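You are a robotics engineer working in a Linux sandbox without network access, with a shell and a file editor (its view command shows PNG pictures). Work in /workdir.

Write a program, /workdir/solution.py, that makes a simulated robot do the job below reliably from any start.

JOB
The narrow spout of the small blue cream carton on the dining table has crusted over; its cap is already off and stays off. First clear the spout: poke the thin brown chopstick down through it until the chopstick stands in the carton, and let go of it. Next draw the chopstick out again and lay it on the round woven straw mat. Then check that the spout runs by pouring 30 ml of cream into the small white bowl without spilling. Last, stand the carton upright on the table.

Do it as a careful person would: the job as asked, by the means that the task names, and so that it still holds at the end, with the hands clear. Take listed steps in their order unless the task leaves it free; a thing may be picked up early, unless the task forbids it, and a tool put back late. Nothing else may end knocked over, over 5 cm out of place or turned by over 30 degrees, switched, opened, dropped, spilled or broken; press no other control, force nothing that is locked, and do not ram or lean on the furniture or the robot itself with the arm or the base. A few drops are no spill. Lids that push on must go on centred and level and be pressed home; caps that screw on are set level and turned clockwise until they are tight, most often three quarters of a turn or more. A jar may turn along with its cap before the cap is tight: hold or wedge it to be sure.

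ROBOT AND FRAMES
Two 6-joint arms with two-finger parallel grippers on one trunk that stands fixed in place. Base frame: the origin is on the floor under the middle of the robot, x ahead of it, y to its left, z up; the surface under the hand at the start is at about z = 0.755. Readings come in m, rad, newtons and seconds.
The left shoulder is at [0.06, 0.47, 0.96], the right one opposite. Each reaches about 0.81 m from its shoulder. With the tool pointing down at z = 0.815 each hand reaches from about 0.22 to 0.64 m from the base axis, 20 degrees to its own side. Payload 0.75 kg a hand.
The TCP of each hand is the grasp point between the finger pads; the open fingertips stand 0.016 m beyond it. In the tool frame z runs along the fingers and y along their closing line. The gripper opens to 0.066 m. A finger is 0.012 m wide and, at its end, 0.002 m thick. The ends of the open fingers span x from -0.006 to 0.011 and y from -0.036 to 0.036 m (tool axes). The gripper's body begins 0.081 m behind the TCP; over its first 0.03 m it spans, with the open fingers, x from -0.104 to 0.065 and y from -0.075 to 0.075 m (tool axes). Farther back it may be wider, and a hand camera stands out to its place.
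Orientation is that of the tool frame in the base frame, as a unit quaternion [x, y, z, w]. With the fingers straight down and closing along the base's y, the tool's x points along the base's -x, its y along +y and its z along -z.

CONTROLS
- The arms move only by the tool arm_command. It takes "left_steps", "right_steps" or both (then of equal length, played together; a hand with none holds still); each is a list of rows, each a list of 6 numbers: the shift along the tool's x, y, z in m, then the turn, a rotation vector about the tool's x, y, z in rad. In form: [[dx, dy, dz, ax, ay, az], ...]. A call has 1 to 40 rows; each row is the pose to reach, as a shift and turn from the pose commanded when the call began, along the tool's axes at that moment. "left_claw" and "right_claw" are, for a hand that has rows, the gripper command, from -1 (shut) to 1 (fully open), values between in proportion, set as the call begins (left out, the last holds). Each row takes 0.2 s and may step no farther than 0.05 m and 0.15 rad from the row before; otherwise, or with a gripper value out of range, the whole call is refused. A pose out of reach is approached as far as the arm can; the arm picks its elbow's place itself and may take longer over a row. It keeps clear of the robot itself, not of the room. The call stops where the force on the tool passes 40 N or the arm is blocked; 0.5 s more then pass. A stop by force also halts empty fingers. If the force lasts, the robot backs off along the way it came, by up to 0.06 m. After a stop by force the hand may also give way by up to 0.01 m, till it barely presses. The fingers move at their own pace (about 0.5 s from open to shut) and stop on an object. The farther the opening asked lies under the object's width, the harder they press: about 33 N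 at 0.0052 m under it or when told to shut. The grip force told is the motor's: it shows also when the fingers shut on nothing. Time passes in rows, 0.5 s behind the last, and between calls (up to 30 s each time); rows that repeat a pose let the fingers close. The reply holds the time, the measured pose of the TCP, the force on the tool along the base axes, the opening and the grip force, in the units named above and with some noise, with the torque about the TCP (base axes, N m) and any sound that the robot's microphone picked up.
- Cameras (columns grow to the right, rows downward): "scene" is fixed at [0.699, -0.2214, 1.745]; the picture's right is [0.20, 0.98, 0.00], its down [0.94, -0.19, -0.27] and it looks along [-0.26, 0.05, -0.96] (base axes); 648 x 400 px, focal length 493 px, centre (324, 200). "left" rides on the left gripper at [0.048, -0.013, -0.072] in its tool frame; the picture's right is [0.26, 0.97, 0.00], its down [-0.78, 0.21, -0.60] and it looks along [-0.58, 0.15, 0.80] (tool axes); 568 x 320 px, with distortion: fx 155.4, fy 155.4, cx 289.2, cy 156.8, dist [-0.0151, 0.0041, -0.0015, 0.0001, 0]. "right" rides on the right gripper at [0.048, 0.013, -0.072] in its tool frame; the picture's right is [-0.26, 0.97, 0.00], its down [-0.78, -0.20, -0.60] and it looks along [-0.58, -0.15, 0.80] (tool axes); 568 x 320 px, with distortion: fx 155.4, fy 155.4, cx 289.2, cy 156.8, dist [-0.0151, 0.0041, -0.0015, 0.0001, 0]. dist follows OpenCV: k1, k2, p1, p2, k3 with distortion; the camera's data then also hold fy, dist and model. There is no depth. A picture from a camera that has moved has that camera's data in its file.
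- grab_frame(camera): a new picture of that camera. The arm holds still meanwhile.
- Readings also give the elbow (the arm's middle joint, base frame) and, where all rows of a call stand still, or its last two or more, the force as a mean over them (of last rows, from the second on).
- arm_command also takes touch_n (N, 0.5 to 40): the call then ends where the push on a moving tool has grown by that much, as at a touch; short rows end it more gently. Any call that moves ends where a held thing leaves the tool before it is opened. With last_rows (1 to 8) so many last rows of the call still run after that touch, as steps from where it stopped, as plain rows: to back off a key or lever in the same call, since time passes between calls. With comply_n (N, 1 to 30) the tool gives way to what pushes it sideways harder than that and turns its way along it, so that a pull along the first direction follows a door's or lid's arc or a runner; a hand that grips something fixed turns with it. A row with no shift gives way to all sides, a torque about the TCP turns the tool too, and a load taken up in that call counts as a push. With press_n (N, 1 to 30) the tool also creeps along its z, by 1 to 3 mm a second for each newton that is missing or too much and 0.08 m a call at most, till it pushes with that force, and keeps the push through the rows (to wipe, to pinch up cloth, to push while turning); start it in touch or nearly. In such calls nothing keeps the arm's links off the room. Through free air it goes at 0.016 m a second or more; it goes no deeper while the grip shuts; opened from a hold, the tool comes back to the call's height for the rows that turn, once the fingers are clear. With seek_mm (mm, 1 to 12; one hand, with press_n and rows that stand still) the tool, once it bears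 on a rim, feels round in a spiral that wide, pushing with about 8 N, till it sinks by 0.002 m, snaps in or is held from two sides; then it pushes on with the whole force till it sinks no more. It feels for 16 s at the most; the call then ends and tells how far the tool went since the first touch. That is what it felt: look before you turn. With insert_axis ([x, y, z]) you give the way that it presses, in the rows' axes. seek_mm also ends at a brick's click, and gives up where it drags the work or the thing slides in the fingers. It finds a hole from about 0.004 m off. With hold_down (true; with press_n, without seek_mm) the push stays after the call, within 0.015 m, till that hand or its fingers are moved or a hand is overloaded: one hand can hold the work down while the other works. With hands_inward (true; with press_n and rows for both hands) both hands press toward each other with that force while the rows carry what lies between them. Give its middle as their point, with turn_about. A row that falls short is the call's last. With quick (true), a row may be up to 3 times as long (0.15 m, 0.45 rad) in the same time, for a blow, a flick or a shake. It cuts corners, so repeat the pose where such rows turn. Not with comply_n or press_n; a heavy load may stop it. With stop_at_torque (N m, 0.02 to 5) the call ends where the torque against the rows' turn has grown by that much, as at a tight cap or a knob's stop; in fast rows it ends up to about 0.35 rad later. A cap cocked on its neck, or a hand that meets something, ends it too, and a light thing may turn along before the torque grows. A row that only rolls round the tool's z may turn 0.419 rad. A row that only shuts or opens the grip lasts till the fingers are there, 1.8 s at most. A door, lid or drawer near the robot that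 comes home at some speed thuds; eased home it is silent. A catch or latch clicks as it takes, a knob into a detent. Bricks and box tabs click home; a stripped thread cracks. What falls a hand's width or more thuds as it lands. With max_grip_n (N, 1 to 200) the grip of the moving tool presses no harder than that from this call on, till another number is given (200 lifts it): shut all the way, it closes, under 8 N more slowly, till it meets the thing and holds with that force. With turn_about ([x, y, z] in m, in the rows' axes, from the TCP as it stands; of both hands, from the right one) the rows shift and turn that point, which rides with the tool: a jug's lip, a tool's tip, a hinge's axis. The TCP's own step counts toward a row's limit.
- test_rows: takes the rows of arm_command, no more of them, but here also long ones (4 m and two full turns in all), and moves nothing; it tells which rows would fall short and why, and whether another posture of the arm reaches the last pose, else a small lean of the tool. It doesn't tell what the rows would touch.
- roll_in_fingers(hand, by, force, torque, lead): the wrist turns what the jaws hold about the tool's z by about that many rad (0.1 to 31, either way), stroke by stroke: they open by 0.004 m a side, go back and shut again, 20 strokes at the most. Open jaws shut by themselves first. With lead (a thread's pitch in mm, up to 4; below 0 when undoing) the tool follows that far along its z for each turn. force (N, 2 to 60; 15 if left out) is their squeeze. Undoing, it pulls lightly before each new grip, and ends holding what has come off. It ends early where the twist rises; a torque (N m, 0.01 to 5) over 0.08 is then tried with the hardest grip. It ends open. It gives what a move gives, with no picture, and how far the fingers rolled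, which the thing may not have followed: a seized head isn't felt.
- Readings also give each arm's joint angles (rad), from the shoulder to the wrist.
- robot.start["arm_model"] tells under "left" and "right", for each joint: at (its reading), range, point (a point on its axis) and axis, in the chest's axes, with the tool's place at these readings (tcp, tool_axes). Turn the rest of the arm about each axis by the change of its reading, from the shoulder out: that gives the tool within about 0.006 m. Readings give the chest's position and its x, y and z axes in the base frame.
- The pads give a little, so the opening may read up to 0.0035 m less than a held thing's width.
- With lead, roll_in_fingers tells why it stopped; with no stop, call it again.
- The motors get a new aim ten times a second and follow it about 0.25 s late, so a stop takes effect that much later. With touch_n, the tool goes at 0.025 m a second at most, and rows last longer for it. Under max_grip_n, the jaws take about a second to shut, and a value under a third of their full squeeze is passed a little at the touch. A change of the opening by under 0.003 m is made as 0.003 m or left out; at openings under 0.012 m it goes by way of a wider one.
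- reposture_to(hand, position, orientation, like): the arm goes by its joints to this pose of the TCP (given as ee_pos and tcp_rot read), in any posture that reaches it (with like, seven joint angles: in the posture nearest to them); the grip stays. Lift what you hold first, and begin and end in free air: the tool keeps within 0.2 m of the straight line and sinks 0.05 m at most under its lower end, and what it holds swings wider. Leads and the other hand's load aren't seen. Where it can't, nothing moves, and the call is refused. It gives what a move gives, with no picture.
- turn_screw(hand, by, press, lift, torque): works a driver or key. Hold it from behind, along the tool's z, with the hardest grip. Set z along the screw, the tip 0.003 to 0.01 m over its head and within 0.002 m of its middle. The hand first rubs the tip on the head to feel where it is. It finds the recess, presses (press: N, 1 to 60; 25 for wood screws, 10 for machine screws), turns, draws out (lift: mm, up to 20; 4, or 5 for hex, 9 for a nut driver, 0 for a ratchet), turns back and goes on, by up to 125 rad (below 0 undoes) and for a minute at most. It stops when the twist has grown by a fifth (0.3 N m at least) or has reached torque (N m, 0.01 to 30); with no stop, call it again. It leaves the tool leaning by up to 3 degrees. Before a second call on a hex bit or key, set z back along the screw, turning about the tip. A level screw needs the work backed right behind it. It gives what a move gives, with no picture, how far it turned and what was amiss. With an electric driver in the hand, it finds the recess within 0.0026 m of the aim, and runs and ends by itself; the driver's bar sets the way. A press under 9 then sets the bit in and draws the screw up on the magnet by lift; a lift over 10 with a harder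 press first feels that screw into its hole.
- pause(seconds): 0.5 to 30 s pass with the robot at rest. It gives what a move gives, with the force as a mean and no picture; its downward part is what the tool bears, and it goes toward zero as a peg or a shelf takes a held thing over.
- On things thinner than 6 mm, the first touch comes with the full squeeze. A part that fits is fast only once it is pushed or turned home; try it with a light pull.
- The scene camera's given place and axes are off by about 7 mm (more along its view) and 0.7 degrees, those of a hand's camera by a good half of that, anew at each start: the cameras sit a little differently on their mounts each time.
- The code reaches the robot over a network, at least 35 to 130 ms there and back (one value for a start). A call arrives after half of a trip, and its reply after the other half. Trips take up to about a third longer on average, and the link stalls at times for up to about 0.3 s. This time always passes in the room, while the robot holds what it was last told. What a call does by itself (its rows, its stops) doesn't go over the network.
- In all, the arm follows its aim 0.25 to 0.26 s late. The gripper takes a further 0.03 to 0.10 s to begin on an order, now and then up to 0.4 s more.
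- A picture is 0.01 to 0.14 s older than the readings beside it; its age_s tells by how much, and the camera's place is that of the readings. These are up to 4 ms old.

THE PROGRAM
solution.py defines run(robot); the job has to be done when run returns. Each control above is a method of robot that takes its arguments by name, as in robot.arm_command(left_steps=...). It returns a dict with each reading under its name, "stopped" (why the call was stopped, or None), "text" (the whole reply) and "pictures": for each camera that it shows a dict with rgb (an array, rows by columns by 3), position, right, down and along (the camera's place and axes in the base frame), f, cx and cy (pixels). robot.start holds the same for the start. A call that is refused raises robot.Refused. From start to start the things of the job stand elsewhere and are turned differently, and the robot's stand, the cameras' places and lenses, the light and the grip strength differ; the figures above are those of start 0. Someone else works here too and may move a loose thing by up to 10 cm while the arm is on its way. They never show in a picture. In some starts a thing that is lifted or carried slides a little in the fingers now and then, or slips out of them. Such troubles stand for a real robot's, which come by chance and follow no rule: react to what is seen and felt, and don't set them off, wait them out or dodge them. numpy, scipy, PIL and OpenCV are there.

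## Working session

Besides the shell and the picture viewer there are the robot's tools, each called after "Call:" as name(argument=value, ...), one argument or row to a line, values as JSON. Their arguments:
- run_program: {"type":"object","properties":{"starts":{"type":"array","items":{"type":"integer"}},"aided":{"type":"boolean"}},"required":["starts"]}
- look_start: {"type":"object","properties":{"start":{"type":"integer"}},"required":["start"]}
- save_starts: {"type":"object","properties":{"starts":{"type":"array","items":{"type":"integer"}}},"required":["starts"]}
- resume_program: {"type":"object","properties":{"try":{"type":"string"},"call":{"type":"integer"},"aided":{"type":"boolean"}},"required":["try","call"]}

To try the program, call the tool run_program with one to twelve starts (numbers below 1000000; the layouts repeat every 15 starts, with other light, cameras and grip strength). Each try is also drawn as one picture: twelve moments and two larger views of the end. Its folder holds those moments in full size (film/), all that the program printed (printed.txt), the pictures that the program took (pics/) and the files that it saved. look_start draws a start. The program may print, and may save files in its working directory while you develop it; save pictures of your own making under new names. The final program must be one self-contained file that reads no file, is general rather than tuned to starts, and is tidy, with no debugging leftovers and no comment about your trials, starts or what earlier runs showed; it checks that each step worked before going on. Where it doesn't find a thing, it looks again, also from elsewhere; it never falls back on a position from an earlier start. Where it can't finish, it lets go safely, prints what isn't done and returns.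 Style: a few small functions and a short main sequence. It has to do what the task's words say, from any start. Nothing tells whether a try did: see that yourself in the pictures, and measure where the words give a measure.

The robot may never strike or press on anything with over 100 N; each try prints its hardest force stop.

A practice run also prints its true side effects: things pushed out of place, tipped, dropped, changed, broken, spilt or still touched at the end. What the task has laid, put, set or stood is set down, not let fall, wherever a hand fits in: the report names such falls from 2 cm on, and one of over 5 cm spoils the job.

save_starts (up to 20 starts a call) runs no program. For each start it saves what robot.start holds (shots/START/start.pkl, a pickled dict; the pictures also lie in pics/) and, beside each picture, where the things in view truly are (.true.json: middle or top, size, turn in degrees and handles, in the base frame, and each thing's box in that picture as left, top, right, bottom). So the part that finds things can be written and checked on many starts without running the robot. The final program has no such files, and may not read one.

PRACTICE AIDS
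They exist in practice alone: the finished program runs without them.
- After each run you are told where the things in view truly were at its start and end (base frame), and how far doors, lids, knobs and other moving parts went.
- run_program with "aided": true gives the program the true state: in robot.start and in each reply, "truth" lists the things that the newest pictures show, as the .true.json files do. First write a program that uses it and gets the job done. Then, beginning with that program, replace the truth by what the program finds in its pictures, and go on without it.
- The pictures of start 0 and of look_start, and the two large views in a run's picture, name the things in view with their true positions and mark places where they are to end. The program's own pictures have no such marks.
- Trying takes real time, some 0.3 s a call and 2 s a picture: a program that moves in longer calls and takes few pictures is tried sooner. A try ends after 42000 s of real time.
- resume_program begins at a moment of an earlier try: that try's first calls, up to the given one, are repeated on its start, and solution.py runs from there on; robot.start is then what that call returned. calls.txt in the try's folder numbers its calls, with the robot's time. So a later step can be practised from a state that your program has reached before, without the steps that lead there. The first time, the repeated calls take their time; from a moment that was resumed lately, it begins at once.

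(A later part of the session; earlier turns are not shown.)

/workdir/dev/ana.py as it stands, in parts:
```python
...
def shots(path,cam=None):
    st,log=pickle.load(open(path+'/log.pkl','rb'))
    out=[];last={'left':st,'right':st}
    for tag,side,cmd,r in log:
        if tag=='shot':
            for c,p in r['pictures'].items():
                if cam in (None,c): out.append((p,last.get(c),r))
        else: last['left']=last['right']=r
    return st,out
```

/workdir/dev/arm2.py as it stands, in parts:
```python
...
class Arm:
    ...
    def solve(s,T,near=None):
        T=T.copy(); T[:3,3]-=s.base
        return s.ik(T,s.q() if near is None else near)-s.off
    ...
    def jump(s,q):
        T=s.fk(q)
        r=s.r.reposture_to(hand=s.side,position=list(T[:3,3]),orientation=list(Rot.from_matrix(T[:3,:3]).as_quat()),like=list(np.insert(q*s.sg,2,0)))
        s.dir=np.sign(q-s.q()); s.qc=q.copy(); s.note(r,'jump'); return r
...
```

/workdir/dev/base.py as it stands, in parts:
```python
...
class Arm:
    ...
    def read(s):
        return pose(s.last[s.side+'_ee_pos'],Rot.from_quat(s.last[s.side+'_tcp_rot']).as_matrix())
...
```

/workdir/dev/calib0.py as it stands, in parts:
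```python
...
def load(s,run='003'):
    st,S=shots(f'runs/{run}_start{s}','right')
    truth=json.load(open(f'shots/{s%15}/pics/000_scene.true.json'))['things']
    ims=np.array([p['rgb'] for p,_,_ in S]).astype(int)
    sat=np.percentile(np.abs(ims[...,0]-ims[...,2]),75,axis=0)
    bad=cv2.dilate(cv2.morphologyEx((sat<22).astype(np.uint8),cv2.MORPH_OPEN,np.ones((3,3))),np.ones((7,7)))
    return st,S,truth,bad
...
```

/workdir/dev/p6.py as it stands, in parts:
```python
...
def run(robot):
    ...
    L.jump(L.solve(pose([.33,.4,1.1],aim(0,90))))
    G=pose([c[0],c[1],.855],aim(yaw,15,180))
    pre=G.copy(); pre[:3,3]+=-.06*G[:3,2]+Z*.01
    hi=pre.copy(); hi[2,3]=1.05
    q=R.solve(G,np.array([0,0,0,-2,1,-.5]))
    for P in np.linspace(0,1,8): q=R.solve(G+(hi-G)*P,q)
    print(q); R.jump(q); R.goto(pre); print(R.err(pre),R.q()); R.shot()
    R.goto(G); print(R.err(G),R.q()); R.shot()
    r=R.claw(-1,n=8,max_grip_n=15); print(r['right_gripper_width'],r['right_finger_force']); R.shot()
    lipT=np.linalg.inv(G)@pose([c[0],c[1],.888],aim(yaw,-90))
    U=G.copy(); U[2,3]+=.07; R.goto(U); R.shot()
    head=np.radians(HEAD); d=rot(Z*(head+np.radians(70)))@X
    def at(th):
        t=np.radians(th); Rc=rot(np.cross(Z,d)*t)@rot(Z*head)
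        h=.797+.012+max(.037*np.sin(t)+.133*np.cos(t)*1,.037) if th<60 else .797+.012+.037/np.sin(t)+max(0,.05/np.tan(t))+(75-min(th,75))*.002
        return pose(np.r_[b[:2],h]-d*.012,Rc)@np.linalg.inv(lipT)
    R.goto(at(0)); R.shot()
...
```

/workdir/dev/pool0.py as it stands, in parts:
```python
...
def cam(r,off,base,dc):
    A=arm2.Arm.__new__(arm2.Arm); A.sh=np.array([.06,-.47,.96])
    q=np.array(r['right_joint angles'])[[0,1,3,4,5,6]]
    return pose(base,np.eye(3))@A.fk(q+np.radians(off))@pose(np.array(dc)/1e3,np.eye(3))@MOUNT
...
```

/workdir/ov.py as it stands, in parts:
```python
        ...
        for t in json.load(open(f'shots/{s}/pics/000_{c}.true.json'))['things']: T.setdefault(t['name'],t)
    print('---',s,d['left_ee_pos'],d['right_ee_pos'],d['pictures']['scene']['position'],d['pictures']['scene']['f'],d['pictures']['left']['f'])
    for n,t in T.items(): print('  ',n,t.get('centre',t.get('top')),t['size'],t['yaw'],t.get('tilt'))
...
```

View /workdir/m.png

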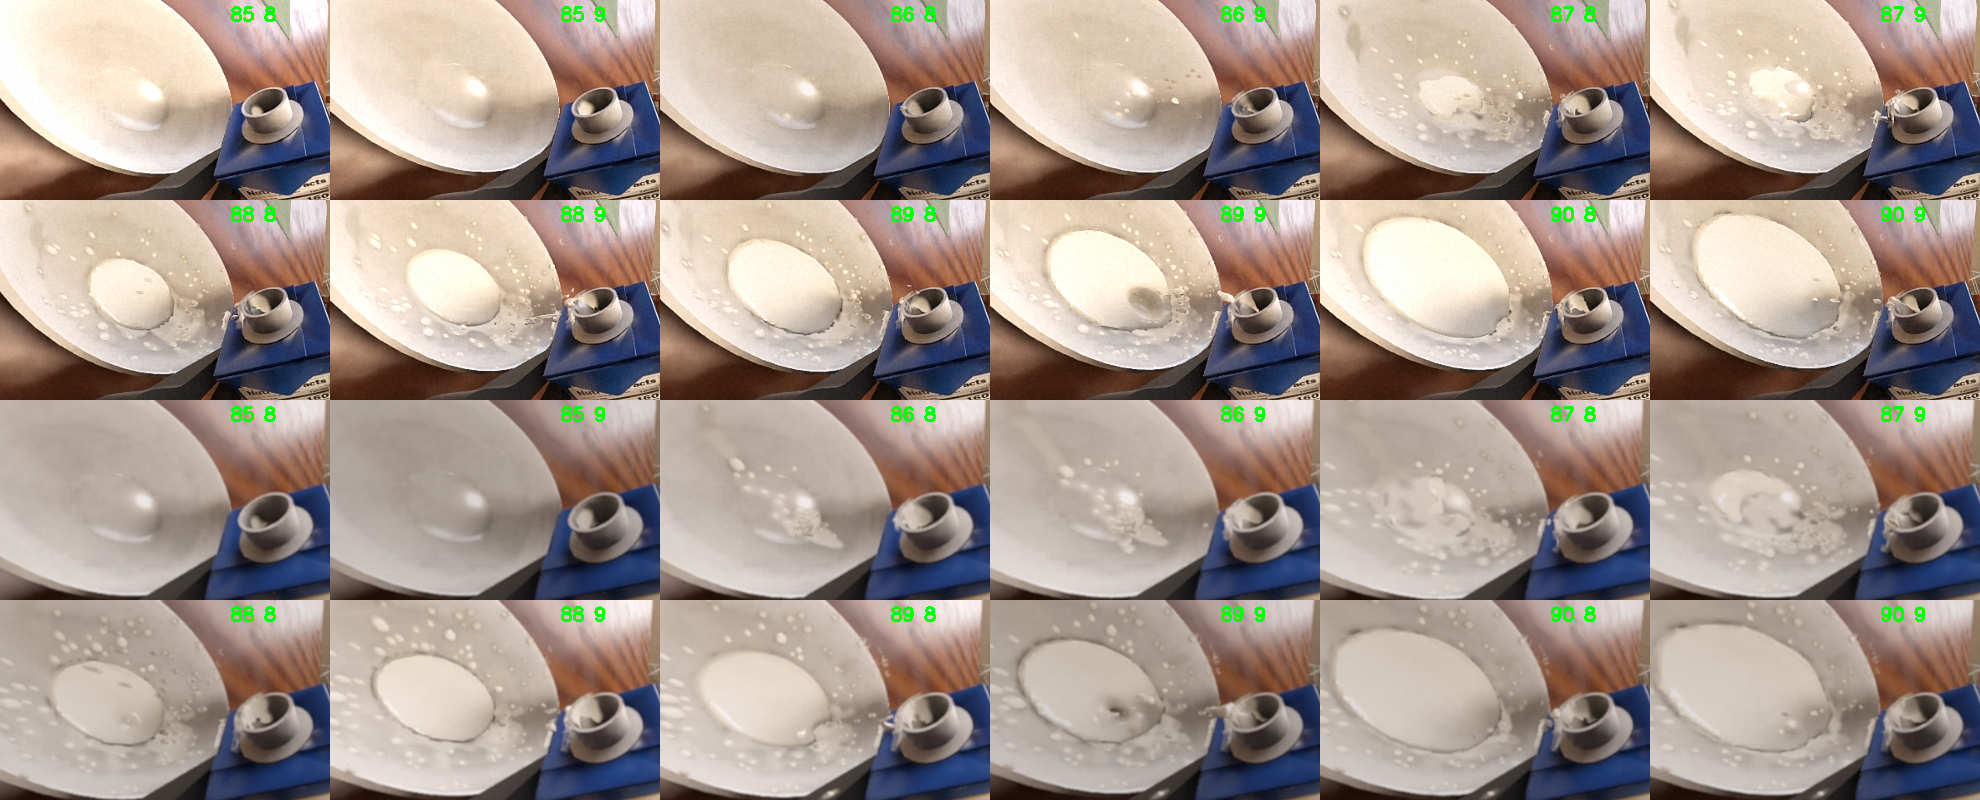

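```bash
cd /workdir && mkdir -p src && cat > src/a_base.py <<'E'
"""Clear the carton's spout with the chopstick, lay that on the mat, pour 30 ml, stand the carton up.

The right hand does the work and the left one lends its camera. Things are found by matching their
known outlines to the edges in the pictures; the same match over a first round of pictures tells how
far the joints and cameras are off. Lengths are in m, angles in rad, poses are 4 x 4 matrices.
"""
from collections import namedtuple
from itertools import combinations, product

import cv2
import numpy as np
from numpy import pi, radians
from numpy.linalg import inv, norm
from scipy.ndimage import gaussian_filter1d, map_coordinates
from scipy.spatial.distance import cdist
from scipy.spatial.transform import Rotation

X, Y, Z = np.eye(3)
TABLE = 0.755
CARTON_FLOOR, SPOUT, BOWL_RIM, MAT_TOP = 0.004, 0.133, 0.042, 0.004      # heights over the table
MAT_RADIUS, STICK_RADIUS, STICK_HALF = 0.14, 0.003, 0.11
WANTED_ML = 30


class Failure(Exception):
    """A step of the job cannot be finished."""


# ---------------------------------------------------------------------------------------- geometry

def move(shift):
    pose = np.tile(np.eye(4), np.shape(shift)[:-1] + (1, 1))
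    pose[..., :3, 3] = shift
    return pose


def twist(step):
    """The pose given by a shift and a rotation vector."""
    pose = move(step[..., :3])
    pose[..., :3, :3] = Rotation.from_rotvec(step[..., 3:]).as_matrix()
    return pose


def turn(axis, angle):
    return twist(np.multiply.outer(angle, np.r_[0.0, 0, 0, axis]))


def gap(start, end):
    """The shift and rotation vector that lead from one pose to another, in the first one's axes."""
    step = inv(start) @ end
    return np.concatenate([step[..., :3, 3], Rotation.from_matrix(step[..., :3, :3]).as_rotvec()], -1)


def aim(heading, pitch, roll=0.0):
    """Fingers toward a heading and pitched down; at roll 0 the hand's camera is underneath."""
    return turn(Z, heading) @ turn(Y, pi / 2 + pitch) @ turn(Z, roll)


def bearing(vector):
    return np.arctan2(vector[1], vector[0])


def swing(start, end):
    """The shortest rotation that takes one direction to another."""
    return twist(np.r_[0, 0, 0, Rotation.align_vectors(end, start)[0].as_rotvec()])


def through(path, stride, angle):
    """Poses along straight lines through a path, at most a stride and an angle apart."""
    poses = []
    for start, end in zip(path, path[1:]):
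        step = gap(start, end)
        count = int(max(norm(step[:3]) / stride, norm(step[3:]) / angle)) + 1
        poses.extend(start @ twist(np.outer(np.arange(1, count + 1) / count, step)))
    return np.array(poses)


def grid(*axes):
    return np.stack(np.meshgrid(*axes, indexing='ij'), -1).reshape(-1, len(axes))


def every(first, second):
    """Each of the first poses followed by each of the second."""
    return (first[:, None] @ second).reshape(-1, 4, 4)


def carried(pose, balls):
    """Balls (rows of x, y, z, radius) that ride on a pose."""
    centres = balls[:, :3] @ pose[..., :3, :3].swapaxes(-1, -2) + pose[..., None, :3, 3]
    return np.concatenate([centres, np.broadcast_to(balls[:, 3:], centres.shape[:-1] + (1,))], -1)


# -------------------------------------------------------------------------------------------- arms

LOWEST = np.array([-3.054, -1.815, 0.2, -3.054, -1.833, -3.054])
HIGHEST = np.array([3.054, 1.222, 3.107, 3.054, 2.199, 3.054])
FRICTION = np.array([0.004, 0.034, 0.013, 0.002, 0.005, 0.004])         # each joint's dead band
UPPER_ARM, FOREARM, HAND = np.array([0.0595, 0, 0.3]), 0.3, 0.2
FULL_OPENING = 0.066
UPPER_BALLS = grid([0], [0], np.linspace(0, 0.3, 7), [0.06])
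FORE_BALLS = grid([0], [0], np.linspace(0, FOREARM, 9), [0.042])
HAND_BALLS = np.vstack([
    grid([-0.017, 0.017], [-0.058, -0.03, 0, 0.03, 0.058], [-0.094], [0.021]),
    grid([0], [0], [-0.125, -0.16], [0.037]), grid([0.05], [-0.013, 0.013], [-0.08], [0.018]),
    [[-0.05, 0, -0.11, 0.022], [-0.085, 0, -0.108, 0.032]]])
FINGER_BALLS = np.array([                                               # y counts outward from the pad
    [0.001, 0.001, 0.012, 0.007], [0.002, 0.002, 0.005, 0.008], [0.002, 0.003, -0.002, 0.010],
    [0.003, 0.005, -0.011, 0.013], [0.003, 0.009, -0.023, 0.017], [0.003, 0.016, -0.038, 0.023],
    [0.003, 0.016, -0.052, 0.024], [0.003, 0.012, -0.068, 0.022]])


class Arm:
    """One arm. error holds its joints' offsets, its base's shift and its camera's shift and turn."""

    def __init__(self, robot, side):
        left = side == 'left'
        self.robot, self.side, self.reading = robot, side, robot.start
        self.signs = np.array([-1, 1, 1, -1, 1, -1]) if left else np.ones(6)
        self.shoulder = np.add(robot.start['chest position'], [0.06, 0.47 if left else -0.47, 0])
        self.error = np.zeros(15)
        self.ordered, self.sense = self.q, np.ones(6)

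    @property
    def q(self):
        return np.delete(self.reading[self.side + '_joint angles'], 2) * self.signs

    @property
    def opening(self):
        return self.reading[self.side + '_gripper_width']

    def links(self, q, corrected=True):
        """Poses of the upper arm, the forearm and the tool."""
        q = (q + corrected * self.error[:6]).T
        upper = move(self.shoulder + corrected * self.error[6:9]) @ turn(Z, q[0]) @ turn(Y, q[1])
        fore = upper @ move(UPPER_ARM) @ turn(Y, q[2])
        wrist = fore @ move(FOREARM * Z) @ turn(Z, q[3]) @ turn(Y, q[4]) @ turn(Z, q[5])
        return upper, fore, wrist @ move(HAND * Z)

    def tool(self):
        return self.links(self.q)[2]

    def joints(self, poses, flip):
        """Joint angles for tool poses, with the wrist bent one way (flip = 1) or the other (-1)."""
        wrist = poses[:, :3, 3] - HAND * poses[:, :3, 2] - self.shoulder - self.error[6:9]
        upper, slant = norm(UPPER_ARM), np.arctan2(UPPER_ARM[0], UPPER_ARM[2])
        bend = np.arccos(np.clip((norm(wrist, axis=1) ** 2 - upper ** 2 - FOREARM ** 2)
                                 / (2 * upper * FOREARM), -1, 1))
        lean = (np.arctan2(norm(wrist[:, :2], axis=1), wrist[:, 2]) - slant
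                - np.arctan2(FOREARM * np.sin(bend), upper + FOREARM * np.cos(bend)))
        rest = turn(Y, -lean - bend - slant) @ turn(Z, -bearing(wrist.T)) @ poses
        return np.c_[bearing(wrist.T), lean, bend + slant,
                     np.arctan2(flip * rest[:, 1, 2], flip * rest[:, 0, 2]),
                     flip * np.arccos(np.clip(rest[:, 2, 2], -1, 1)),
                     np.arctan2(flip * rest[:, 2, 1], -flip * rest[:, 2, 0])] - self.error[:6]

    def slack(self, q):
        """How far a run of postures stays from joint limits, a straight elbow and a straight wrist."""
        true = q + self.error[:6]
        if np.abs(np.diff(q, axis=0)).max(initial=0) > 1.2:
            return -1
        return min((q - LOWEST).min(), (HIGHEST - q).min(),
                   true[:, 2].min() - 0.35, np.abs(q[:, 4]).min() - 0.12)

    def balls(self, q, opening):
        """Balls that cover the arm without its fingers, and balls that cover the fingers."""
        upper, fore, tool = self.links(q)
        finger = FINGER_BALLS + [0, opening / 2, 0, 0]
        body = [carried(upper, UPPER_BALLS), carried(fore, FORE_BALLS), carried(tool, HAND_BALLS)]
        return np.concatenate(body, -2), carried(tool, np.vstack([finger, finger * [1, -1, 1, 1]]))

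    def jump(self, q):
        """Go to a posture by the joints."""
        pose, sense = self.links(q, corrected=False)[2], np.where(q < self.q, -1, 1)
        self.reading = self.robot.reposture_to(
            hand=self.side, position=pose[:3, 3].tolist(), like=np.insert(q * self.signs, 2, 0).tolist(),
            orientation=Rotation.from_matrix(pose[:3, :3]).as_quat().tolist())
        self.ordered, self.sense = (self.q if self.reading['stopped'] else q), sense

    def play(self, postures, **options):
        """Order a run of postures; False if the arm was stopped on the way."""
        for first in range(0, len(postures), 40):
            part = np.array(postures[first:first + 40])
            rows = gap(self.links(self.ordered, corrected=False)[2], self.links(part, corrected=False)[2])
            self.reading = self.robot.arm_command(**{self.side + '_steps': rows.tolist()}, **options)
            self.ordered = self.q if self.reading['stopped'] else part[-1]
            if self.reading['stopped']:
                return False
        return True

    def follow(self, *path, pace=1.0):
        """Move the tool in straight lines, leading each joint by its dead band."""
        last, lead, postures = self.q, self.ordered - self.q, []
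        poses = through([self.tool(), *path], 0.018 * pace, 0.08 * pace)
        for q in self.joints(poses, np.sign(self.q[4] + self.error[4])):
            sense = np.where(np.abs(q - last) > 0.002 * pace, np.sign(q - last), self.sense)
            lead = lead + (sense - self.sense) * FRICTION / 2
            postures.append(q + lead)
            last, self.sense = q, sense
        return self.play(postures)

    def reach(self, *path, pace=1.0):
        """Follow a path and correct what the soft joints leave undone at its end."""
        free = self.follow(*path, pace=pace)
        for _ in range(2):
            miss = gap(self.tool(), path[-1])
            if free and (norm(miss[:3]) > 0.0013 or norm(miss[3:]) > 0.007):
                free = self.follow(path[-1])
        return free

    def roll(self, angle):
        """Turn the last joint alone."""
        sense, count = np.sign(angle), int(abs(angle) / 0.12) + 1
        angle += (sense - self.sense[5]) * FRICTION[5] / 2
        self.sense[5] = sense
        return self.play(self.ordered + np.outer(np.arange(1, count + 1) * angle / count, np.eye(6)[5]))

    def grip(self, opening, newtons=200):
        claw = {self.side + '_claw': 2 * opening / FULL_OPENING - 1}
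        self.play([self.ordered] * 2, max_grip_n=newtons, **claw)

    def wait(self, seconds):
        self.reading = self.robot.pause(seconds=seconds)

E
cat > src/b_vision.py <<'E'

# ------------------------------------------------------------------------------------------ vision

# outline: points, their tangents and the normals of the two faces that meet there; colour: the mix of
# red, green and blue in which the thing stands out by about contrast; radius: that of a dark rod.
Shape = namedtuple('Shape', 'outline colour contrast radius balls')


def ring(radius, height, count, first=(0, 1), second=(0, -1)):
    """A level circle between two faces whose normals are given as (outward, upward)."""
    angles = np.arange(count) * 2 * pi / count
    out = np.c_[np.cos(angles), np.sin(angles), np.zeros(count)]
    faces = [outward * out + upward * Z for outward, upward in (first, second)]
    return np.stack([radius * out + height * Z, np.cross(Z, out), *faces], 1)


def box(half):
    """The edges of a box that stands on the origin."""
    return np.array([(half * (Z + a + b + along * np.cross(a, b)), np.cross(a, b), a, b)
                     for a, b in combinations([X, -X, Y, -Y, Z, -Z], 2) if a @ b == 0
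                     for along in np.linspace(-0.75, 0.75, 6)])


SHAPES = {
    'mat': Shape(ring(MAT_RADIUS, 0.003, 48), (-0.3, 1, -0.5), 25, 0, np.zeros((0, 4))),
    'bowl': Shape(ring(0.0452, BOWL_RIM, 32, second=(1, -0.3)), (-0.3, 0.5, 0.5), 50, 0,
                  np.c_[ring(0.034, 0.029, 14)[:, 0], np.full(14, 0.014)]),
    'carton': Shape(np.vstack([box(np.array([0.0278, 0.0278, 0.0612])),
                               ring(0.0161, 0.125, 16, (-1, -0.4), (0, 1))]), (-1, 0, 1), 45, 0,
                    np.vstack([grid([-0.015, 0.015], [-0.015, 0.015], np.linspace(0.012, 0.111, 6), [0.019]),
                               [0, 0, 0.122, 0.017]])),
    'cap': Shape(np.vstack([ring(0.0138, 0.010, 12, second=(1, 0)), ring(0.0138, 0, 12, first=(1, 0))]),
                 (-1, 0, 1), 60, 0, np.array([[0, 0, 0.002, 0.016]])),
    'stick': Shape(np.array([(along * Z, Z, X, -X) for along in np.linspace(-0.105, 0.105, 22)]),
                   (1, 0, -0.5), 16, STICK_RADIUS, grid([0], [0], np.linspace(-0.105, 0.105, 22), [0.006])),
}
CAMERA_SPREAD = np.r_[[0.005] * 3, [0.01] * 3]
ARM_SPREAD = np.r_[[0.035] * 6, [0.003] * 3, CAMERA_SPREAD]


def given_pose(picture):
    pose = move(picture['position'])
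    pose[:3, :3] = Rotation.from_matrix(np.c_[picture['right'], picture['down'], picture['along']]).as_matrix()
    return pose


class View:
    """A new picture, freed of distortion, with the postures that the arms have in it."""

    def __init__(self, cell, camera):
        picture = cell.robot.grab_frame(camera=camera)['pictures'][camera]
        self.cell, self.camera = cell, camera
        self.postures = {side: (arm.q, arm.opening) for side, arm in cell.arms.items()}
        self.lens = np.array([[picture['f'], 0, picture['cx'] - 0.5],
                              [0, picture.get('fy', picture['f']), picture['cy'] - 0.5], [0, 0, 1]])
        rgb = np.asarray(picture['rgb'], np.float32)
        maps = cv2.initUndistortRectifyMap(self.lens, np.array(picture.get('dist', np.zeros(5)), float), None,
                                           self.lens, rgb.shape[1::-1], cv2.CV_32FC1)
        self.rgb = cv2.remap(cv2.GaussianBlur(rgb, (0, 0), 0.6), *maps, cv2.INTER_CUBIC,
                             borderMode=cv2.BORDER_REPLICATE)

    def eye(self):
        """The camera's pose, by what is now known of its errors."""
        pose = self.cell.mounts[self.camera] @ twist(self.cell.errors[self.camera][-6:])
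        if self.camera == 'scene':
            return pose
        return self.cell.arms[self.camera].links(self.postures[self.camera][0])[2] @ pose

    def tinted(self, name, colour=None):
        """The picture in a thing's colour mix; NaN where an arm or the carton is in the way."""
        balls = [part for side, arm in self.cell.arms.items() for part in arm.balls(*self.postures[side])]
        if name != 'carton' and 'carton' in self.cell.poses:
            balls.append(carried(self.cell.poses['carton'], SHAPES['carton'].balls))
        balls = carried(inv(self.eye()), np.vstack(balls))
        tangent = norm(balls[:, :3], axis=1) ** 2 - balls[:, 3] ** 2
        height, width = self.rgb.shape[:2]
        rays = grid(np.arange(0.5, width, 2), np.arange(0.5, height, 2), [1]) @ inv(self.lens).T
        limits = balls[tangent > 1e-3, :3] / np.sqrt(tangent[tangent > 1e-3, None])
        hidden = ((np.float32(limits) @ np.float32(rays.T)).max(0) > norm(rays, axis=1)).reshape((width + 1) // 2, -1).T
        image = self.rgb @ np.float32(colour or SHAPES[name].colour)
        image[hidden.repeat(2, 0).repeat(2, 1)[:height, :width]] = np.nan
        return image

    def project(self, points, eye):
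        """Pixels (column, row) of points of the base frame."""
        seen = (points - eye[:3, 3]) @ eye[:3, :3] @ self.lens.T
        return np.moveaxis(seen[..., :2] / np.maximum(seen[..., 2:], 1e-3), -1, 0)

    def trace(self, shape, poses):
        """Pixels of a shape's outline at each pose, their outward normals (NaN where they are not on
        the silhouette) and the pixels that a metre spans there."""
        points, tangents, first, second = np.float32(shape.outline.transpose(1, 2, 0))
        local = np.float32(inv(self.eye()) @ poses)[:, :3]
        matrix = np.float32(self.lens) @ local
        seen, along = matrix[..., :3] @ points + matrix[..., 3:], matrix[..., :3] @ tangents
        depth = np.where(seen[:, 2] > 0.02, seen[:, 2], np.nan)
        pixels = seen[:, :2].swapaxes(0, 1) / depth
        right, down = along[:, :2].swapaxes(0, 1) - pixels * along[:, 2]
        side = 1
        if not shape.radius:
            viewer = -np.einsum('nij,ni->nj', local[..., :3], local[..., 3])
            facing = [viewer @ face > (face * points).sum(0) for face in (first, second)]
            side = np.where(facing[0] == facing[1], np.nan, 2 * facing[0] - 1)
        return pixels, np.array([-down, right]) * side / (np.hypot(right, down) + 1e-9), self.lens[0, 0] / depth


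def sample(image, pixels):
    return map_coordinates(image, np.nan_to_num(pixels[::-1], nan=-9), order=1, cval=np.nan)


def contrast(image, shape, pixels, normals, scale, span):
    """How much the picture looks like the shape's outline at these pixels, 1 being a clear edge."""
    def at(offset):
        return sample(image, pixels + normals * offset) / shape.contrast

    if not shape.radius:
        return at(-span) - at(span)
    half = shape.radius * scale
    core = np.maximum(half - span, 0)
    left, right = at(-half - span) - at(-core), at(half + span) - at(core)
    return np.minimum((left + right) / 2, 2 * np.minimum(left, right))


def votes(view, name, poses, blur):
    """For each pose and outline point: up to 0.6 for an edge within blur, -0.4 for none, NaN if hidden."""
    image, result = view.tinted(name), []
    for first in range(0, len(poses), 20000):
        pixels, normals, scale = view.trace(SHAPES[name], poses[first:first + 20000])
        span = np.maximum(blur * scale, 1.8)
        result.append(np.clip(contrast(image, SHAPES[name], pixels, normals, scale, span), 0, 1) - 0.4)
    return np.concatenate(result)


def search(views, name, poses, blur):
    """The pose that gets the most votes. The worse half drops out after each view."""
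    total = np.zeros(len(poses))
    for view in views:
        total += np.nansum(votes(view, name, poses, blur), 1)
        if len(poses) > 5000:
            keep = total >= np.median(total)
            poses, total = poses[keep], total[keep]
    return poses[total.argmax()]


def support(views, name, pose):
    """How plainly a thing shows at a pose: 1 at best, under 0 if it is not there."""
    cast = np.concatenate([votes(view, name, pose[None], 0.0015)[0] for view in views])
    return np.nansum(cast) / 0.6 / (np.isfinite(cast).sum() + 6)


def edges(view, image, name, pose, window):
    """Outline points that have an edge within a window: the points, the edges' pixels, their weighted normals."""
    shape, steps = SHAPES[name], np.linspace(-1, 1, 41)
    pixels, normals, scale = (part[..., 0, :, None] for part in view.trace(shape, pose[None]))
    reach = np.maximum(window * scale, 3)
    tried = pixels + normals * reach * steps
    found = contrast(image, shape, tried, normals, scale, np.maximum(reach / 12, 1.3))
    best = gaussian_filter1d(np.nan_to_num(found), 1.5).argmax(1).clip(2, 38)
    rows = np.arange(len(best))
    good = (found[rows, best] > 0.4) & (np.abs(best - 20) < 18) & np.isfinite(
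        found[rows, best - 2] + found[rows, best + 2] + found[:, 20])
    return shape.outline[good, 0], tried[:, rows, best][:, good], (normals * 6 / reach)[:, good, 0]


def fit(cell, views, spreads, windows):
    """Correct the named things' poses and cameras' errors, each by about its spread, until the outlines
    meet the edges in the views. The edges are sought anew within each of the windows."""
    names = [name for name in spreads if name in SHAPES]
    before, images = dict(cell.poses), [[view.tinted(name) for name in names] for view in views]
    spread = np.concatenate(list(spreads.values()))
    cuts = np.cumsum([len(part) for part in spreads.values()])

    def adopt(state):
        for name, part in zip(spreads, np.split(state * spread, cuts)):
            if name in names:
                cell.poses[name] = before[name] @ twist(part)
            else:
                cell.errors[name][:] = part

    def misses(state):
        adopt(state)
        result = []
        for view, found in zip(views, matches):
            eye = view.eye()
            for name, (points, pixels, normals) in zip(names, found):
                points = points @ cell.poses[name][:3, :3].T + cell.poses[name][:3, 3]
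                result.append(((view.project(points, eye) - pixels) * normals).sum(0))
        return np.concatenate(result)

    state = np.concatenate([np.zeros(6) if name in names else cell.errors[name] / spreads[name]
                            for name in spreads])
    for window in windows:
        matches = [[edges(view, image, name, cell.poses[name], window) for name, image in zip(names, tints)]
                   for view, tints in zip(views, images)]
        miss, step, unit = misses(state), np.zeros(len(state)), np.eye(len(state))
        slopes = np.array([(misses(state + 1e-3 * nudge) - miss) / 1e-3 if free else 0 * miss
                           for nudge, free in zip(unit, spread)])
        for tolerance in (4, 2, 1, 1):
            weighted = slopes / (1 + ((miss + step @ slopes) / tolerance) ** 2)
            step = -np.linalg.solve(weighted @ slopes.T + unit, weighted @ miss + state)
        state += step
        adopt(state)

E
cat > dev/design.py <<'E'
import sys,json,pickle,time
import numpy as np
src=''.join(open('/workdir/src/'+f).read() for f in ('a_base.py','b_vision.py'))
exec(src)
np.set_printoptions(precision=2,suppress=True,linewidth=160)
st=pickle.load(open('/workdir/shots/0/start.pkl','rb'))
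class R: 
    start=st
    def grab_frame(s,camera): return st
class C: pass
c=C(); c.robot=R(); c.arms={s:Arm(c.robot,s) for s in('left','right')}
c.errors={'scene':np.zeros(6),**{s:a.error for s,a in c.arms.items()}}
c.mounts={'scene':given_pose(st['pictures']['scene']),**{s:inv(a.tool())@given_pose(st['pictures'][s]) for s,a in c.arms.items()}}
c.poses={}
def layout(s):
    T={t['name']:t for t in json.load(open(f'/workdir/shots/{s}/pics/000_scene.true.json'))['things']}
    P={}
    for n,k in (('mat','woven place mat'),('bowl','ramekin'),('carton','heavy cream carton'),('stick','chopstick')):
        t=T[k]; P[n]=move([*t['centre'][:2],TABLE])@turn(Z,radians(t['yaw']))
    P['stick']=P['stick']@move(.003*Z)@turn(X,pi/2)
    return P
if __name__=='__main__':
    A=c.arms['right']; rng=np.random.default_rng(1)
    L=[layout(s) for s in (0,1,2,4,7,10,13)]
    names=('mat','bowl','carton')
    v=View(c,'right'); free=np.isfinite(cv2.erode(np.nan_to_num(v.tinted('mat')*0+1),np.ones((7,7)))/1)*1.0
    free=cv2.erode(np.nan_to_num(v.tinted('mat')*0+1),np.ones((7,7)))
    sp=np.r_[ARM_SPREAD,[.05]*2,[.05]*2,[.05]*2,.3]
    def setx(x,P):
        A.error[:]=x[:15]; return {'mat':P['mat']@move([*x[15:17],0]),'bowl':P['bowl']@move([*x[17:19],0]),'carton':P['carton']@move([*x[19:21],0])@turn(Z,x[21])}
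    def info(q):
        v.postures['right']=(q,.066); eyes=[]
        for e in np.vstack([np.zeros(22),np.diag(sp)*1e-3]):
            A.error[:]=e[:15]; eyes.append(v.eye())
        out=[]
        for P,PP in zip(L,LP):
            A.error[:]=0; rows=[]
            for n in names:
                px,nr,sc=(p[...,0,:] for p in v.trace(SHAPES[n],P[n][None]))
                ok=(np.nan_to_num(sample(free,px))>.9)&np.isfinite(nr[0]); pts=SHAPES[n].outline[ok,0]
                r=np.array([(v.project(pts@Q[n][:3,:3].T+Q[n][:3,3],eye)*nr[:,ok]).sum(0) for eye,Q in zip(eyes,PP)])
                rows.append((r[1:]-r[0])/1e-3/np.hypot(.6,.001*sc[ok]))
            J=np.hstack(rows); H=J@J.T
            # per-view joint reading noise
            B=H[:,:6]; S=np.diag((sp[:6]/.0007)**2); H=H-B@np.linalg.solve(H[:6,:6]+S,B.T)
            out.append(H)
        return np.array(out)
    LP=[[setx(e,P) for e in np.vstack([np.zeros(22),np.diag(sp)*1e-3])] for P in L]; A.error[:]=0
    # goals: pick height, tip over spout
    G=[]
    for P,PP in zip(L,LP):
        A.error[:]=0; rows=[]
        s=P['stick'][:3,3]; k=P['carton'][:3,3]; h=bearing(k-A.shoulder)
        ops=[(move(s+.015*Z)@aim(bearing(P['stick'][:3,2])%pi-pi/2,pi/2),np.r_[0,0,.016,1],(.5,.5,2),None),
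             (move(k+.35*Z)@aim(h+.1,0),np.r_[.195,0,.013,1],(1,1,.3),'carton'),
             (move(k+.1*Z)@aim(h+.4,.3,pi),np.r_[0,0,0,1],(.5,.5,.5),'carton')]
        for T,pt,w,rel in ops:
            A.error[:]=0; q=A.joints(T[None],1 if rel is None else -1)[0]; r=[]
            for e,Q in zip(np.vstack([np.zeros(22),np.diag(sp)*1e-3]),PP):
                A.error[:]=e[:15]; r.append((A.links(q)[2]@pt)[:3]-(Q[rel][:3,3] if rel else 0))
            r=np.array(r); rows.append((r[1:]-r[0])/1e-3*w)
        G.append(np.hstack(rows))
    G=np.array(G); A.error[:]=0
    cands=[]
    while len(cands)<700:
        tgt=np.r_[rng.uniform(.45,.62),rng.uniform(-.32,.08),.78]
        T=move(tgt)@aim(rng.uniform(-1.6,2.4),rng.uniform(.5,1.57),rng.uniform(-pi,pi))@turn(Y,.15)@move([-.048,0,-rng.uniform(.17,.36)])
        q=A.joints(T[None],rng.choice([-1,1]))
        b=np.vstack(A.balls(q[0],.066))[7:]
        low=b[:,2]-b[:,3]
        if A.slack(q)>.15 and np.all((low>.945)|((b[:,0]<.2)&(low>.87))) and b[:,1].max()<.12 and b[16-7:,0].min()>.16 and b[:,0].max()<.72: cands.append(q[0].round(1))
    H=np.array([info(q) for q in cands]); A.error[:]=0
    pickle.dump((cands,H,G),open('/tmp/design.pkl','wb'))
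    def cost(Hs):
        Cv=np.linalg.inv(Hs+np.eye(22)); return np.sqrt(np.einsum('lik,...lij,ljk->...lk',G,Cv,G))
    sel=[]; 
    for n in range(14):
        Hs=H[sel].sum(0); e=(cost(Hs+H)**2).mean((1,2)); sel.append(int(e.argmin()))
        for rep in range(2):
            for i in range(len(sel)):
                rest=sel[:i]+sel[i+1:]; e=(cost(H[rest].sum(0)+H)**2).mean((1,2)); e[rest]=9; sel[i]=int(e.argmin())
        print(n+1,1e3*cost(H[sel].sum(0)).mean(0))
        if n+1 in(8,10,12): print(np.array([cands[i] for i in sel]))
E
time python3 dev/design.py
```

```text
1 [4.42 5.57 7.69 8.32 8.35 1.52 4.68 3.38 2.19]
2 [3.2  5.29 2.64 4.96 3.08 0.68 2.49 1.31 0.65]
3 [3.02 5.2  1.34 1.61 1.77 0.33 0.77 0.37 0.37]
4 [2.95 5.19 1.01 1.33 1.57 0.2  0.27 0.25 0.31]
5 [2.94 5.19 0.88 1.29 1.53 0.17 0.22 0.22 0.26]
6 [2.94 5.19 0.73 1.28 1.51 0.15 0.19 0.19 0.23]
7 [2.94 5.19 0.68 1.26 1.5  0.14 0.16 0.17 0.2 ]
8 [2.94 5.19 0.63 1.26 1.49 0.13 0.15 0.16 0.18]
[[ 0.2  0.8  0.7  0.7  1.8  2.3]
 [ 1.1  0.6  1.1  2.5 -1.6  2.8]
 [-0.2 -0.6  2.6 -2.2 -0.6  1.8]
 [ 1.2 -0.3  2.3 -0.9  0.6 -2.3]
 [-0.2  0.5  1.4  1.   1.5 -1. ]
 [ 1.2  0.2  1.7 -0.8  1.4 -1.6]
 [ 0.1  0.6  1.2 -2.2 -1.6  0.7]
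 [ 1.   0.8  0.7  2.4 -1.5 -1.8]]
9 [2.94 5.19 0.59 1.25 1.49 0.12 0.15 0.15 0.17]
10 [2.94 5.19 0.57 1.25 1.48 0.11 0.13 0.15 0.16]
[[ 0.2  0.8  0.7  0.7  1.8  2.3]
 [ 1.1  0.6  1.1  2.5 -1.6  2.8]
 [-0.2 -0.6  2.6 -2.2 -0.6  1.8]
 [ 1.2 -0.3  2.3 -0.9  0.6 -2.3]
 [-0.2  0.5  1.4  1.   1.5 -1. ]
 [ 1.2  0.2  1.7 -0.8  1.4 -1.6]
 [-0.1  0.5  1.2  0.7  1.8 -2.6]
 [ 1.   0.8  0.7  2.4 -1.5 -1.8]
 [ 0.6 -0.3  2.4  0.8  0.3  1.4]
 [ 0.1  0.6  1.2 -2.2 -1.6  0.7]]
11 [2.94 5.19 0.53 1.25 1.48 0.11 0.13 0.13 0.15]
12 [2.94 5.19 0.51 1.25 1.47 0.1  0.12 0.13 0.15]
[[ 0.2  0.8  0.7  0.7  1.8  2.3]
 [ 1.1  0.6  1.1  2.5 -1.6  2.8]
 [-0.2 -0.6  2.6 -2.2 -0.6  1.8]
 [ 1.2 -0.3  2.3 -0.9  0.6 -2.3]
 [-0.1  0.8  0.7 -2.3 -1.7 -2.7]
 [ 1.1  0.7  1.  -0.8  1.6  0.5]
 [-0.1  0.5  1.2  0.7  1.8 -2.6]
 [ 1.2  0.5  1.4  2.2 -1.6 -0.5]
 [ 0.6 -0.1  2.2  1.   0.3 -0.1]
 [ 0.1  0.6  1.2 -2.2 -1.6  0.7]
 [ 1.2  0.2  1.7 -0.8  1.4 -1.6]
 [ 0.6 -0.3  2.4  0.8  0.3  1.4]]
13 [2.94 5.19 0.49 1.24 1.47 0.1  0.12 0.12 0.14]
14 [2.93 5.19 0.47 1.24 1.47 0.1  0.11 0.11 0.14]
real	0m29.050s
user	0m28.328s
sys	0m0.940s
```

```bash
cd /workdir && cat > src/c_cell.py <<'E'

# ------------------------------------------------------------------------------- the robot's picture

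# Postures of the right arm, high over the table and as unlike each other as may be.
PARK = np.array([0.1, -0.45, 2.25, 1.0, 0.75, -0.5])
LOOKOUTS = np.array([
    [0.6, -0.3, 2.4, 0.8, 0.3, 1.4], [1.2, -0.3, 2.3, -0.9, 0.6, -2.3], [1.2, 0.2, 1.7, -0.8, 1.4, -1.6],
    [1.0, 0.8, 0.7, 2.4, -1.5, -1.8], [1.1, 0.6, 1.1, 2.5, -1.6, 2.8], [0.2, 0.8, 0.7, 0.7, 1.8, 2.3],
    [-0.2, -0.6, 2.6, -2.2, -0.6, 1.8], [0.1, 0.6, 1.2, -2.2, -1.6, 0.7], [-0.1, 0.5, 1.2, 0.7, 1.8, -2.6],
    [-0.2, 0.5, 1.4, 1.0, 1.5, -1.0]])
ON_TABLE = np.array([0.02, 0.02, 0, 0, 0, 0.2])
ROD = np.array([0.005, 0.005, 0, 0.05, 0.05, 0])
SEEN = 0.15                                                             # least support of a thing found
PLATE_FRONT, PLATE_TOP = 0.17, 0.82                                     # the plate that bears the arms

# path: tool poses that have to be clear; later: poses after them that only have to be in reach.
Plan = namedtuple('Plan', 'cost path later hold q', defaults=((), None, None))


def table_places(name):
    """Poses that cover every way in which a thing can rest on the table."""
    if name == 'stick':
        lines = move(grid(np.arange(-0.56, 0.56, 0.004), [0], np.arange(-0.56, 0.56, 0.04)))
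        level = move([0.52, -0.1, TABLE + STICK_RADIUS]) @ turn(Z, np.arange(0, pi, 0.035)) @ turn(X, pi / 2)
        poses = every(level, lines)
        return poses[(np.abs(poses[:, 0, 3] - 0.52) < 0.28) & (np.abs(poses[:, 1, 3] + 0.1) < 0.46)]
    places = move(grid(np.arange(0.26, 0.84, 0.006), np.arange(-0.56, 0.38, 0.006), [TABLE]))
    return every(places, turn(Z, np.arange(0, pi / 2, pi / 12) if name == 'carton' else [0]))


class Cell:
    """The arms, the cameras, where the things are and what the right hand holds."""

    def __init__(self, robot):
        self.robot = robot
        self.arms = {side: Arm(robot, side) for side in ('left', 'right')}
        self.left, self.right = self.arms.values()
        self.errors = {'scene': np.zeros(6), 'left': self.left.error, 'right': self.right.error}
        self.mounts = {camera: given_pose(robot.start['pictures'][camera]) for camera in self.errors}
        for side, arm in self.arms.items():
            self.mounts[side] = inv(arm.tool()) @ self.mounts[side]
        self.poses, self.load, self.hold = {}, None, None

    def look(self, *cameras):
        if self.load:
            self.poses[self.load] = self.right.tool() @ self.hold
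        return [View(self, camera) for camera in cameras]

    def survey(self):
        """Look from many sides, find the things and learn the errors of joints and cameras."""
        self.park(self.right)
        views = []
        for arm, lookouts in ((self.left, LOOKOUTS[:LEFT_COUNT]), (self.right, LOOKOUTS)):
            for q in lookouts:
                self.travel(arm, q * arm.signs)
                views += self.look(arm.side)
            views += self.look('scene')
            self.park(arm)
            views += self.look(arm.side)
        views = self.look('scene') + views
        self.calibrate(views)

    def calibrate(self, views):
        cameras = {'scene': CAMERA_SPREAD, 'left': ARM_SPREAD, 'right': ARM_SPREAD}
        sights = [view for view in views if view.camera == 'scene']
        for names, blur, windows in ((('carton', 'mat', 'bowl'), 0.006, (0.04, 0.03, 0.02, 0.012, 0.008)),
                                     (('carton', 'mat', 'bowl', 'cap'), 0.005, (0.012, 0.006, 0.004, 0.003))):
            for name in names:
                self.poses[name] = search(sights, name, table_places(name), blur)
            fit(self, views, {**cameras, **dict.fromkeys(names, ON_TABLE)}, windows)
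            sights = views
        self.locate('stick', views)

    def settle(self, name, views, guess, spread):
        """Fit a thing from a guess on; gives its support and its pose."""
        self.poses[name] = guess
        fit(self, views, {name: spread}, (0.008, 0.005, 0.003))
        if name == 'stick':
            slid = self.poses[name] @ move(grid([0], [0], sorted(np.arange(-0.04, 0.041, 0.002), key=abs)))
            self.poses[name] = search(views, name, slid, 0.0015)
        return support(views, name, self.poses[name]), self.poses[name]

    def locate(self, name, views):
        """Find a thing on the table, where it was last seen or else anywhere. False if it does not show."""
        spread, found = ROD if name == 'stick' else ON_TABLE, []
        if name in self.poses:
            found.append(self.settle(name, views, self.poses[name], spread))
        if not found or found[0][0] < 0.5:
            guess = search(views, name, table_places(name), 0.003 if name == 'stick' else 0.005)
            found.append(self.settle(name, views, guess, spread))
        best, self.poses[name] = max(found, key=lambda entry: entry[0])
        return best > SEEN

    def find(self, name, *cameras):
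        """Locate a thing in new pictures, and from further lookouts if it does not show in these."""
        arm = self.left if self.load else self.right
        views = self.look(*cameras)
        for q in LOOKOUTS[:4]:
            if self.locate(name, views):
                return
            self.travel(arm, q * arm.signs)
            views += self.look(arm.side, 'scene')
        if not self.locate(name, views):
            raise Failure(f'the {name} is not to be seen')

    def clearance(self, arm, q, touch=(), opening=None):
        """The least distance, over a run of postures, between an arm with its load and anything else.
        The fingers and the load may meet what is named in touch."""
        other = self.left if arm is self.right else self.right
        body, tips = arm.balls(q, arm.opening if opening is None else opening)
        body, tips = body[:, len(UPPER_BALLS):].reshape(-1, 4), tips.reshape(-1, 4)
        things = {name: carried(pose, SHAPES[name].balls) for name, pose in self.poses.items() if name != 'mat'}
        things['arm'] = np.vstack(other.balls(other.q, other.opening))
        if self.load and arm is self.right:
            del things[self.load]
            load = carried(arm.links(q)[2] @ self.hold, SHAPES[self.load].balls)
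            tips = np.vstack([tips, load.reshape(-1, 4)])
        both, least = np.vstack([body, tips]), []
        for name, balls in things.items():
            own = body if name in touch else both
            least.append((cdist(own[:, :3], balls[:, :3]) - own[:, 3:] - balls[:, 3]).min())
        own = body if 'table' in touch else both
        plate = np.maximum(both[:, 0] - PLATE_FRONT, both[:, 2] - PLATE_TOP) - both[:, 3]
        return min(*least, plate.min(), (own[:, 2] - own[:, 3]).min() - TABLE + 0.01)

    def choose(self, arm, plans, touch=(), opening=None, flips=(1, -1)):
        """The cheapest plan that leaves the arm room, with the posture in which it begins."""
        best, chosen = -np.inf, None
        for plan in sorted(plans, key=lambda plan: plan.cost):
            if 1 - plan.cost <= best:
                break
            path = through([plan.path[0], *plan.path], 0.03, 0.15)
            poses = np.vstack([path, through([path[-1], *plan.later], 0.05, 0.15)]) if len(plan.later) else path
            for flip in flips:
                q = arm.joints(poses, flip)
                cost = plan.cost + 0.015 * np.abs(q[0] - arm.q).sum()
                ease = min(arm.slack(q) / 0.15, 1)
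                if ease > 0.15 and ease - cost > best:
                    ease = min(ease, self.clearance(arm, q[:len(path)], touch, opening) / 0.015)
                    if ease > 0 and ease - cost > best:
                        best, chosen = ease - cost, plan._replace(q=q[0])
        if chosen is None:
            raise Failure(f'the {arm.side} arm has no room for its next move')
        return chosen

    def travel(self, arm, goal):
        """Go to a posture by the joints, straight or else by way of raised postures."""
        def raised(q, share):
            return np.r_[q[0], q[1:3] + share * ([-0.3, 1.5] - q[1:3]), q[3:]]

        def room(route):
            steps = [np.linspace(a, b, int(np.abs(b - a).max() / 0.08) + 2) for a, b in zip(route, route[1:])]
            return self.clearance(arm, np.vstack(steps))

        start = arm.q
        enough = min(0.04, room([start, start]) - 0.003, room([goal, goal]) - 0.003)
        routes = [[start, goal]] + [[start, raised(start, a), raised(goal, b), goal]
                                    for a, b in ((0.3, 0.3), (0.6, 0.6), (0.3, 1), (1, 0.3), (1, 1))]
        for route in sorted(routes, key=lambda route: -min(room(route), enough)):
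            if room(route) < min(enough, 0.005):
                break
            try:
                for a, b in zip(route, route[1:]):
                    for q in np.linspace(a, b, int((np.abs(b - a) / [0.8, 0.6, 0.6, 1.3, 1.1, 1.6]).max()) + 2)[1:]:
                        arm.jump(q)
                return
            except self.robot.Refused:
                if np.abs(arm.q - start).max() > 0.2:
                    break
        raise Failure(f'the {arm.side} arm finds no free way')

    def park(self, arm):
        if np.abs(arm.q - PARK * arm.signs).max() > 0.15:
            self.travel(arm, PARK * arm.signs)

LEFT_COUNT = 10
E
cat > dev/t1.py <<'E'
exec(open('/workdir/dev/design.py').read().split("if __name__")[0])
exec(open('/workdir/src/c_cell.py').read())
A=c.arms['right']
T=move([.33,-.46,1.06])@aim(radians(50),radians(40))
for f in (1,-1): print(A.joints(T[None],f))
print(A.links(PARK)[2])
class Fake:
    start=st
    Refused=ZeroDivisionError
    def __init__(s): s.r=dict(st); s.n=0
    def reposture_to(s,hand,position,orientation,like):
        s.r={**s.r,hand+'_joint angles':like,'stopped':None}; s.n+=1; return s.r
    def grab_frame(s,camera): return st
for s in (0,1,2,3):
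    f=Fake(); f.start=pickle.load(open(f'/workdir/shots/{s}/start.pkl','rb')); f.r=dict(f.start); cell=Cell(f); cell.calibrate=lambda v:0
    t=time.time(); cell.survey(); print(f.n,time.time()-t)
for s in range(20):
    S=pickle.load(open(f'/workdir/shots/{s}/start.pkl','rb')); print(s,S['left_ee_pos'],S['right_ee_pos'],S['chest position'],S['pictures']['scene']['position'],S['pictures']['right']['dist'],S['pictures']['right']['f'],S['pictures']['right']['rgb'].shape,S['pictures']['scene']['rgb'].shape, 'dist' in S['pictures']['scene'])
E
python3 dev/t1.py
```

```text
[[-0.56 -0.5   2.28  0.9   1.33 -1.65]]
[[-0.56 -0.5   2.28 -2.24 -1.33  1.49]]
[[-0.78 -0.27  0.57  0.39]
 [ 0.2   0.75  0.63 -0.32]
 [-0.59  0.61 -0.52  1.08]
 [ 0.    0.    0.    1.  ]]
65 0.3339192867279053
65 0.28393077850341797
65 0.2996835708618164
66 0.29114270210266113
0 [0.3528, 0.0305, 0.9984] [0.4041, -0.3742, 1.091] [0.0, -0.0001, 0.9601] [ 0.7  -0.22  1.75] [-0.02  0.   -0.    0.    0.  ] 155.4 (320, 568, 3) (400, 648, 3) False
1 [0.3463, 0.0731, 0.9995] [0.3447, -0.28, 1.1044] [0.0, 0.0, 0.9599] [ 0.59 -0.11  1.75] [-0.02  0.   -0.    0.    0.  ] 155.4 (320, 568, 3) (400, 648, 3) False
2 [0.2895, -0.0012, 0.9986] [0.379, -0.3176, 1.0935] [-0.0001, -0.0, 0.96] [-0.2  -0.48  1.35] [-0.02  0.   -0.    0.    0.  ] 155.4 (320, 568, 3) (400, 648, 3) False
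3 [0.3545, 0.0027, 0.9985] [0.3316, -0.2553, 1.0732] [-0.0002, -0.0001, 0.9599] [0.76 0.35 1.55] [-0.02  0.   -0.    0.    0.  ] 155.4 (320, 568, 3) (400, 648, 3) False
4 [0.2892, 0.0248, 1.0569] [0.3252, -0.2631, 1.1163] [0.0001, 0.0, 0.9599] [0.59 0.15 1.72] [-0.02  0.   -0.    0.    0.  ] 155.4 (320, 568, 3) (400, 648, 3) False
5 [0.2891, 0.0204, 1.0465] [0.3865, -0.379, 1.115] [-0.0002, 0.0, 0.9602] [-0.02 -0.11  2.03] [-0.02  0.   -0.    0.    0.  ] 155.4 (320, 568, 3) (400, 648, 3) False
6 [0.3532, 0.0248, 0.9985] [0.3648, -0.3158, 1.1132] [-0.0001, -0.0001, 0.9602] [ 0.5  -0.08  1.76] [-0.02  0.   -0.    0.    0.  ] 155.4 (320, 568, 3) (400, 648, 3) False
7 [0.3541, 0.0024, 0.9988] [0.326, -0.262, 1.0893] [-0.0002, 0.0001, 0.96] [0.65 0.23 1.71] [-0.02  0.   -0.    0.    0.  ] 155.4 (320, 568, 3) (400, 648, 3) False
8 [0.354, 0.0136, 0.9995] [0.4413, -0.3795, 1.0656] [-0.0001, -0.0001, 0.96] [0.83 0.72 1.67] [-0.02  0.   -0.    0.    0.  ] 155.4 (320, 568, 3) (400, 648, 3) False
9 [0.29, -0.0052, 0.999] [0.4229, -0.4031, 1.0892] [0.0001, 0.0002, 0.9601] [ 0.4  -0.17  1.77] [-0.02  0.   -0.    0.    0.  ] 155.4 (320, 568, 3) (400, 648, 3) False
10 [0.2898, -0.0118, 1.021] [0.3622, -0.3709, 1.0465] [0.0001, -0.0001, 0.9599] [0.91 0.66 2.19] [-0.02  0.   -0.    0.    0.  ] 155.4 (320, 568, 3) (400, 648, 3) False
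11 [0.3492, 0.0587, 0.9998] [0.3576, -0.3219, 1.0724] [0.0, 0.0001, 0.96] [-0.08 -0.04  2.07] [-0.02  0.   -0.    0.    0.  ] 155.4 (320, 568, 3) (400, 648, 3) False
12 [0.3514, 0.044, 1.0267] [0.4036, -0.311, 1.0598] [0.0001, 0.0002, 0.9601] [0.57 0.19 1.75] [-0.02  0.   -0.    0.    0.  ] 155.4 (320, 568, 3) (400, 648, 3) False
13 [0.2824, 0.0666, 1.0626] [0.3659, -0.3073, 1.0585] [-0.0, -0.0002, 0.9599] [ 0.43 -0.13  1.79] [-0.02  0.   -0.    0.    0.  ] 155.4 (320, 568, 3) (400, 648, 3) False
14 [0.3501, 0.0497, 0.9987] [0.3781, -0.337, 1.0709] [0.0001, 0.0, 0.9601] [0.63 0.18 1.68] [-0.02  0.   -0.    0.    0.  ] 155.4 (320, 568, 3) (400, 648, 3) False
15 [0.2891, -0.0195, 0.9982] [0.3363, -0.2911, 1.0976] [0.0001, 0.0001, 0.9599] [ 0.4  -0.06  1.79] [-0.02  0.   -0.    0.    0.  ] 155.4 (320, 568, 3) (400, 648, 3) False
16 [0.345, 0.078, 0.9994] [0.3234, -0.2656, 1.1271] [-0.0, 0.0, 0.9602] [ 0.62 -0.01  2.12] [-0.02  0.   -0.    0.    0.  ] 155.4 (320, 568, 3) (400, 648, 3) False
17 [0.3524, 0.0328, 0.9984] [0.3546, -0.384, 1.0529] [-0.0001, 0.0001, 0.9599] [-0.15 -0.35  1.51] [-0.02  0.   -0.    0.    0.  ] 155.4 (320, 568, 3) (400, 648, 3) False
18 [0.354, 0.0103, 0.9987] [0.3576, -0.3883, 1.1221] [0.0001, -0.0002, 0.9599] [0.87 0.54 1.84] [-0.02  0.   -0.    0.    0.  ] 155.4 (320, 568, 3) (400, 648, 3) False
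19 [0.2899, 0.0106, 1.0563] [0.3277, -0.303, 1.1205] [-0.0, 0.0, 0.9599] [ 0.64 -0.1   1.74] [-0.02  0.   -0.    0.    0.  ] 155.4 (320, 568, 3) (400, 648, 3) False
```

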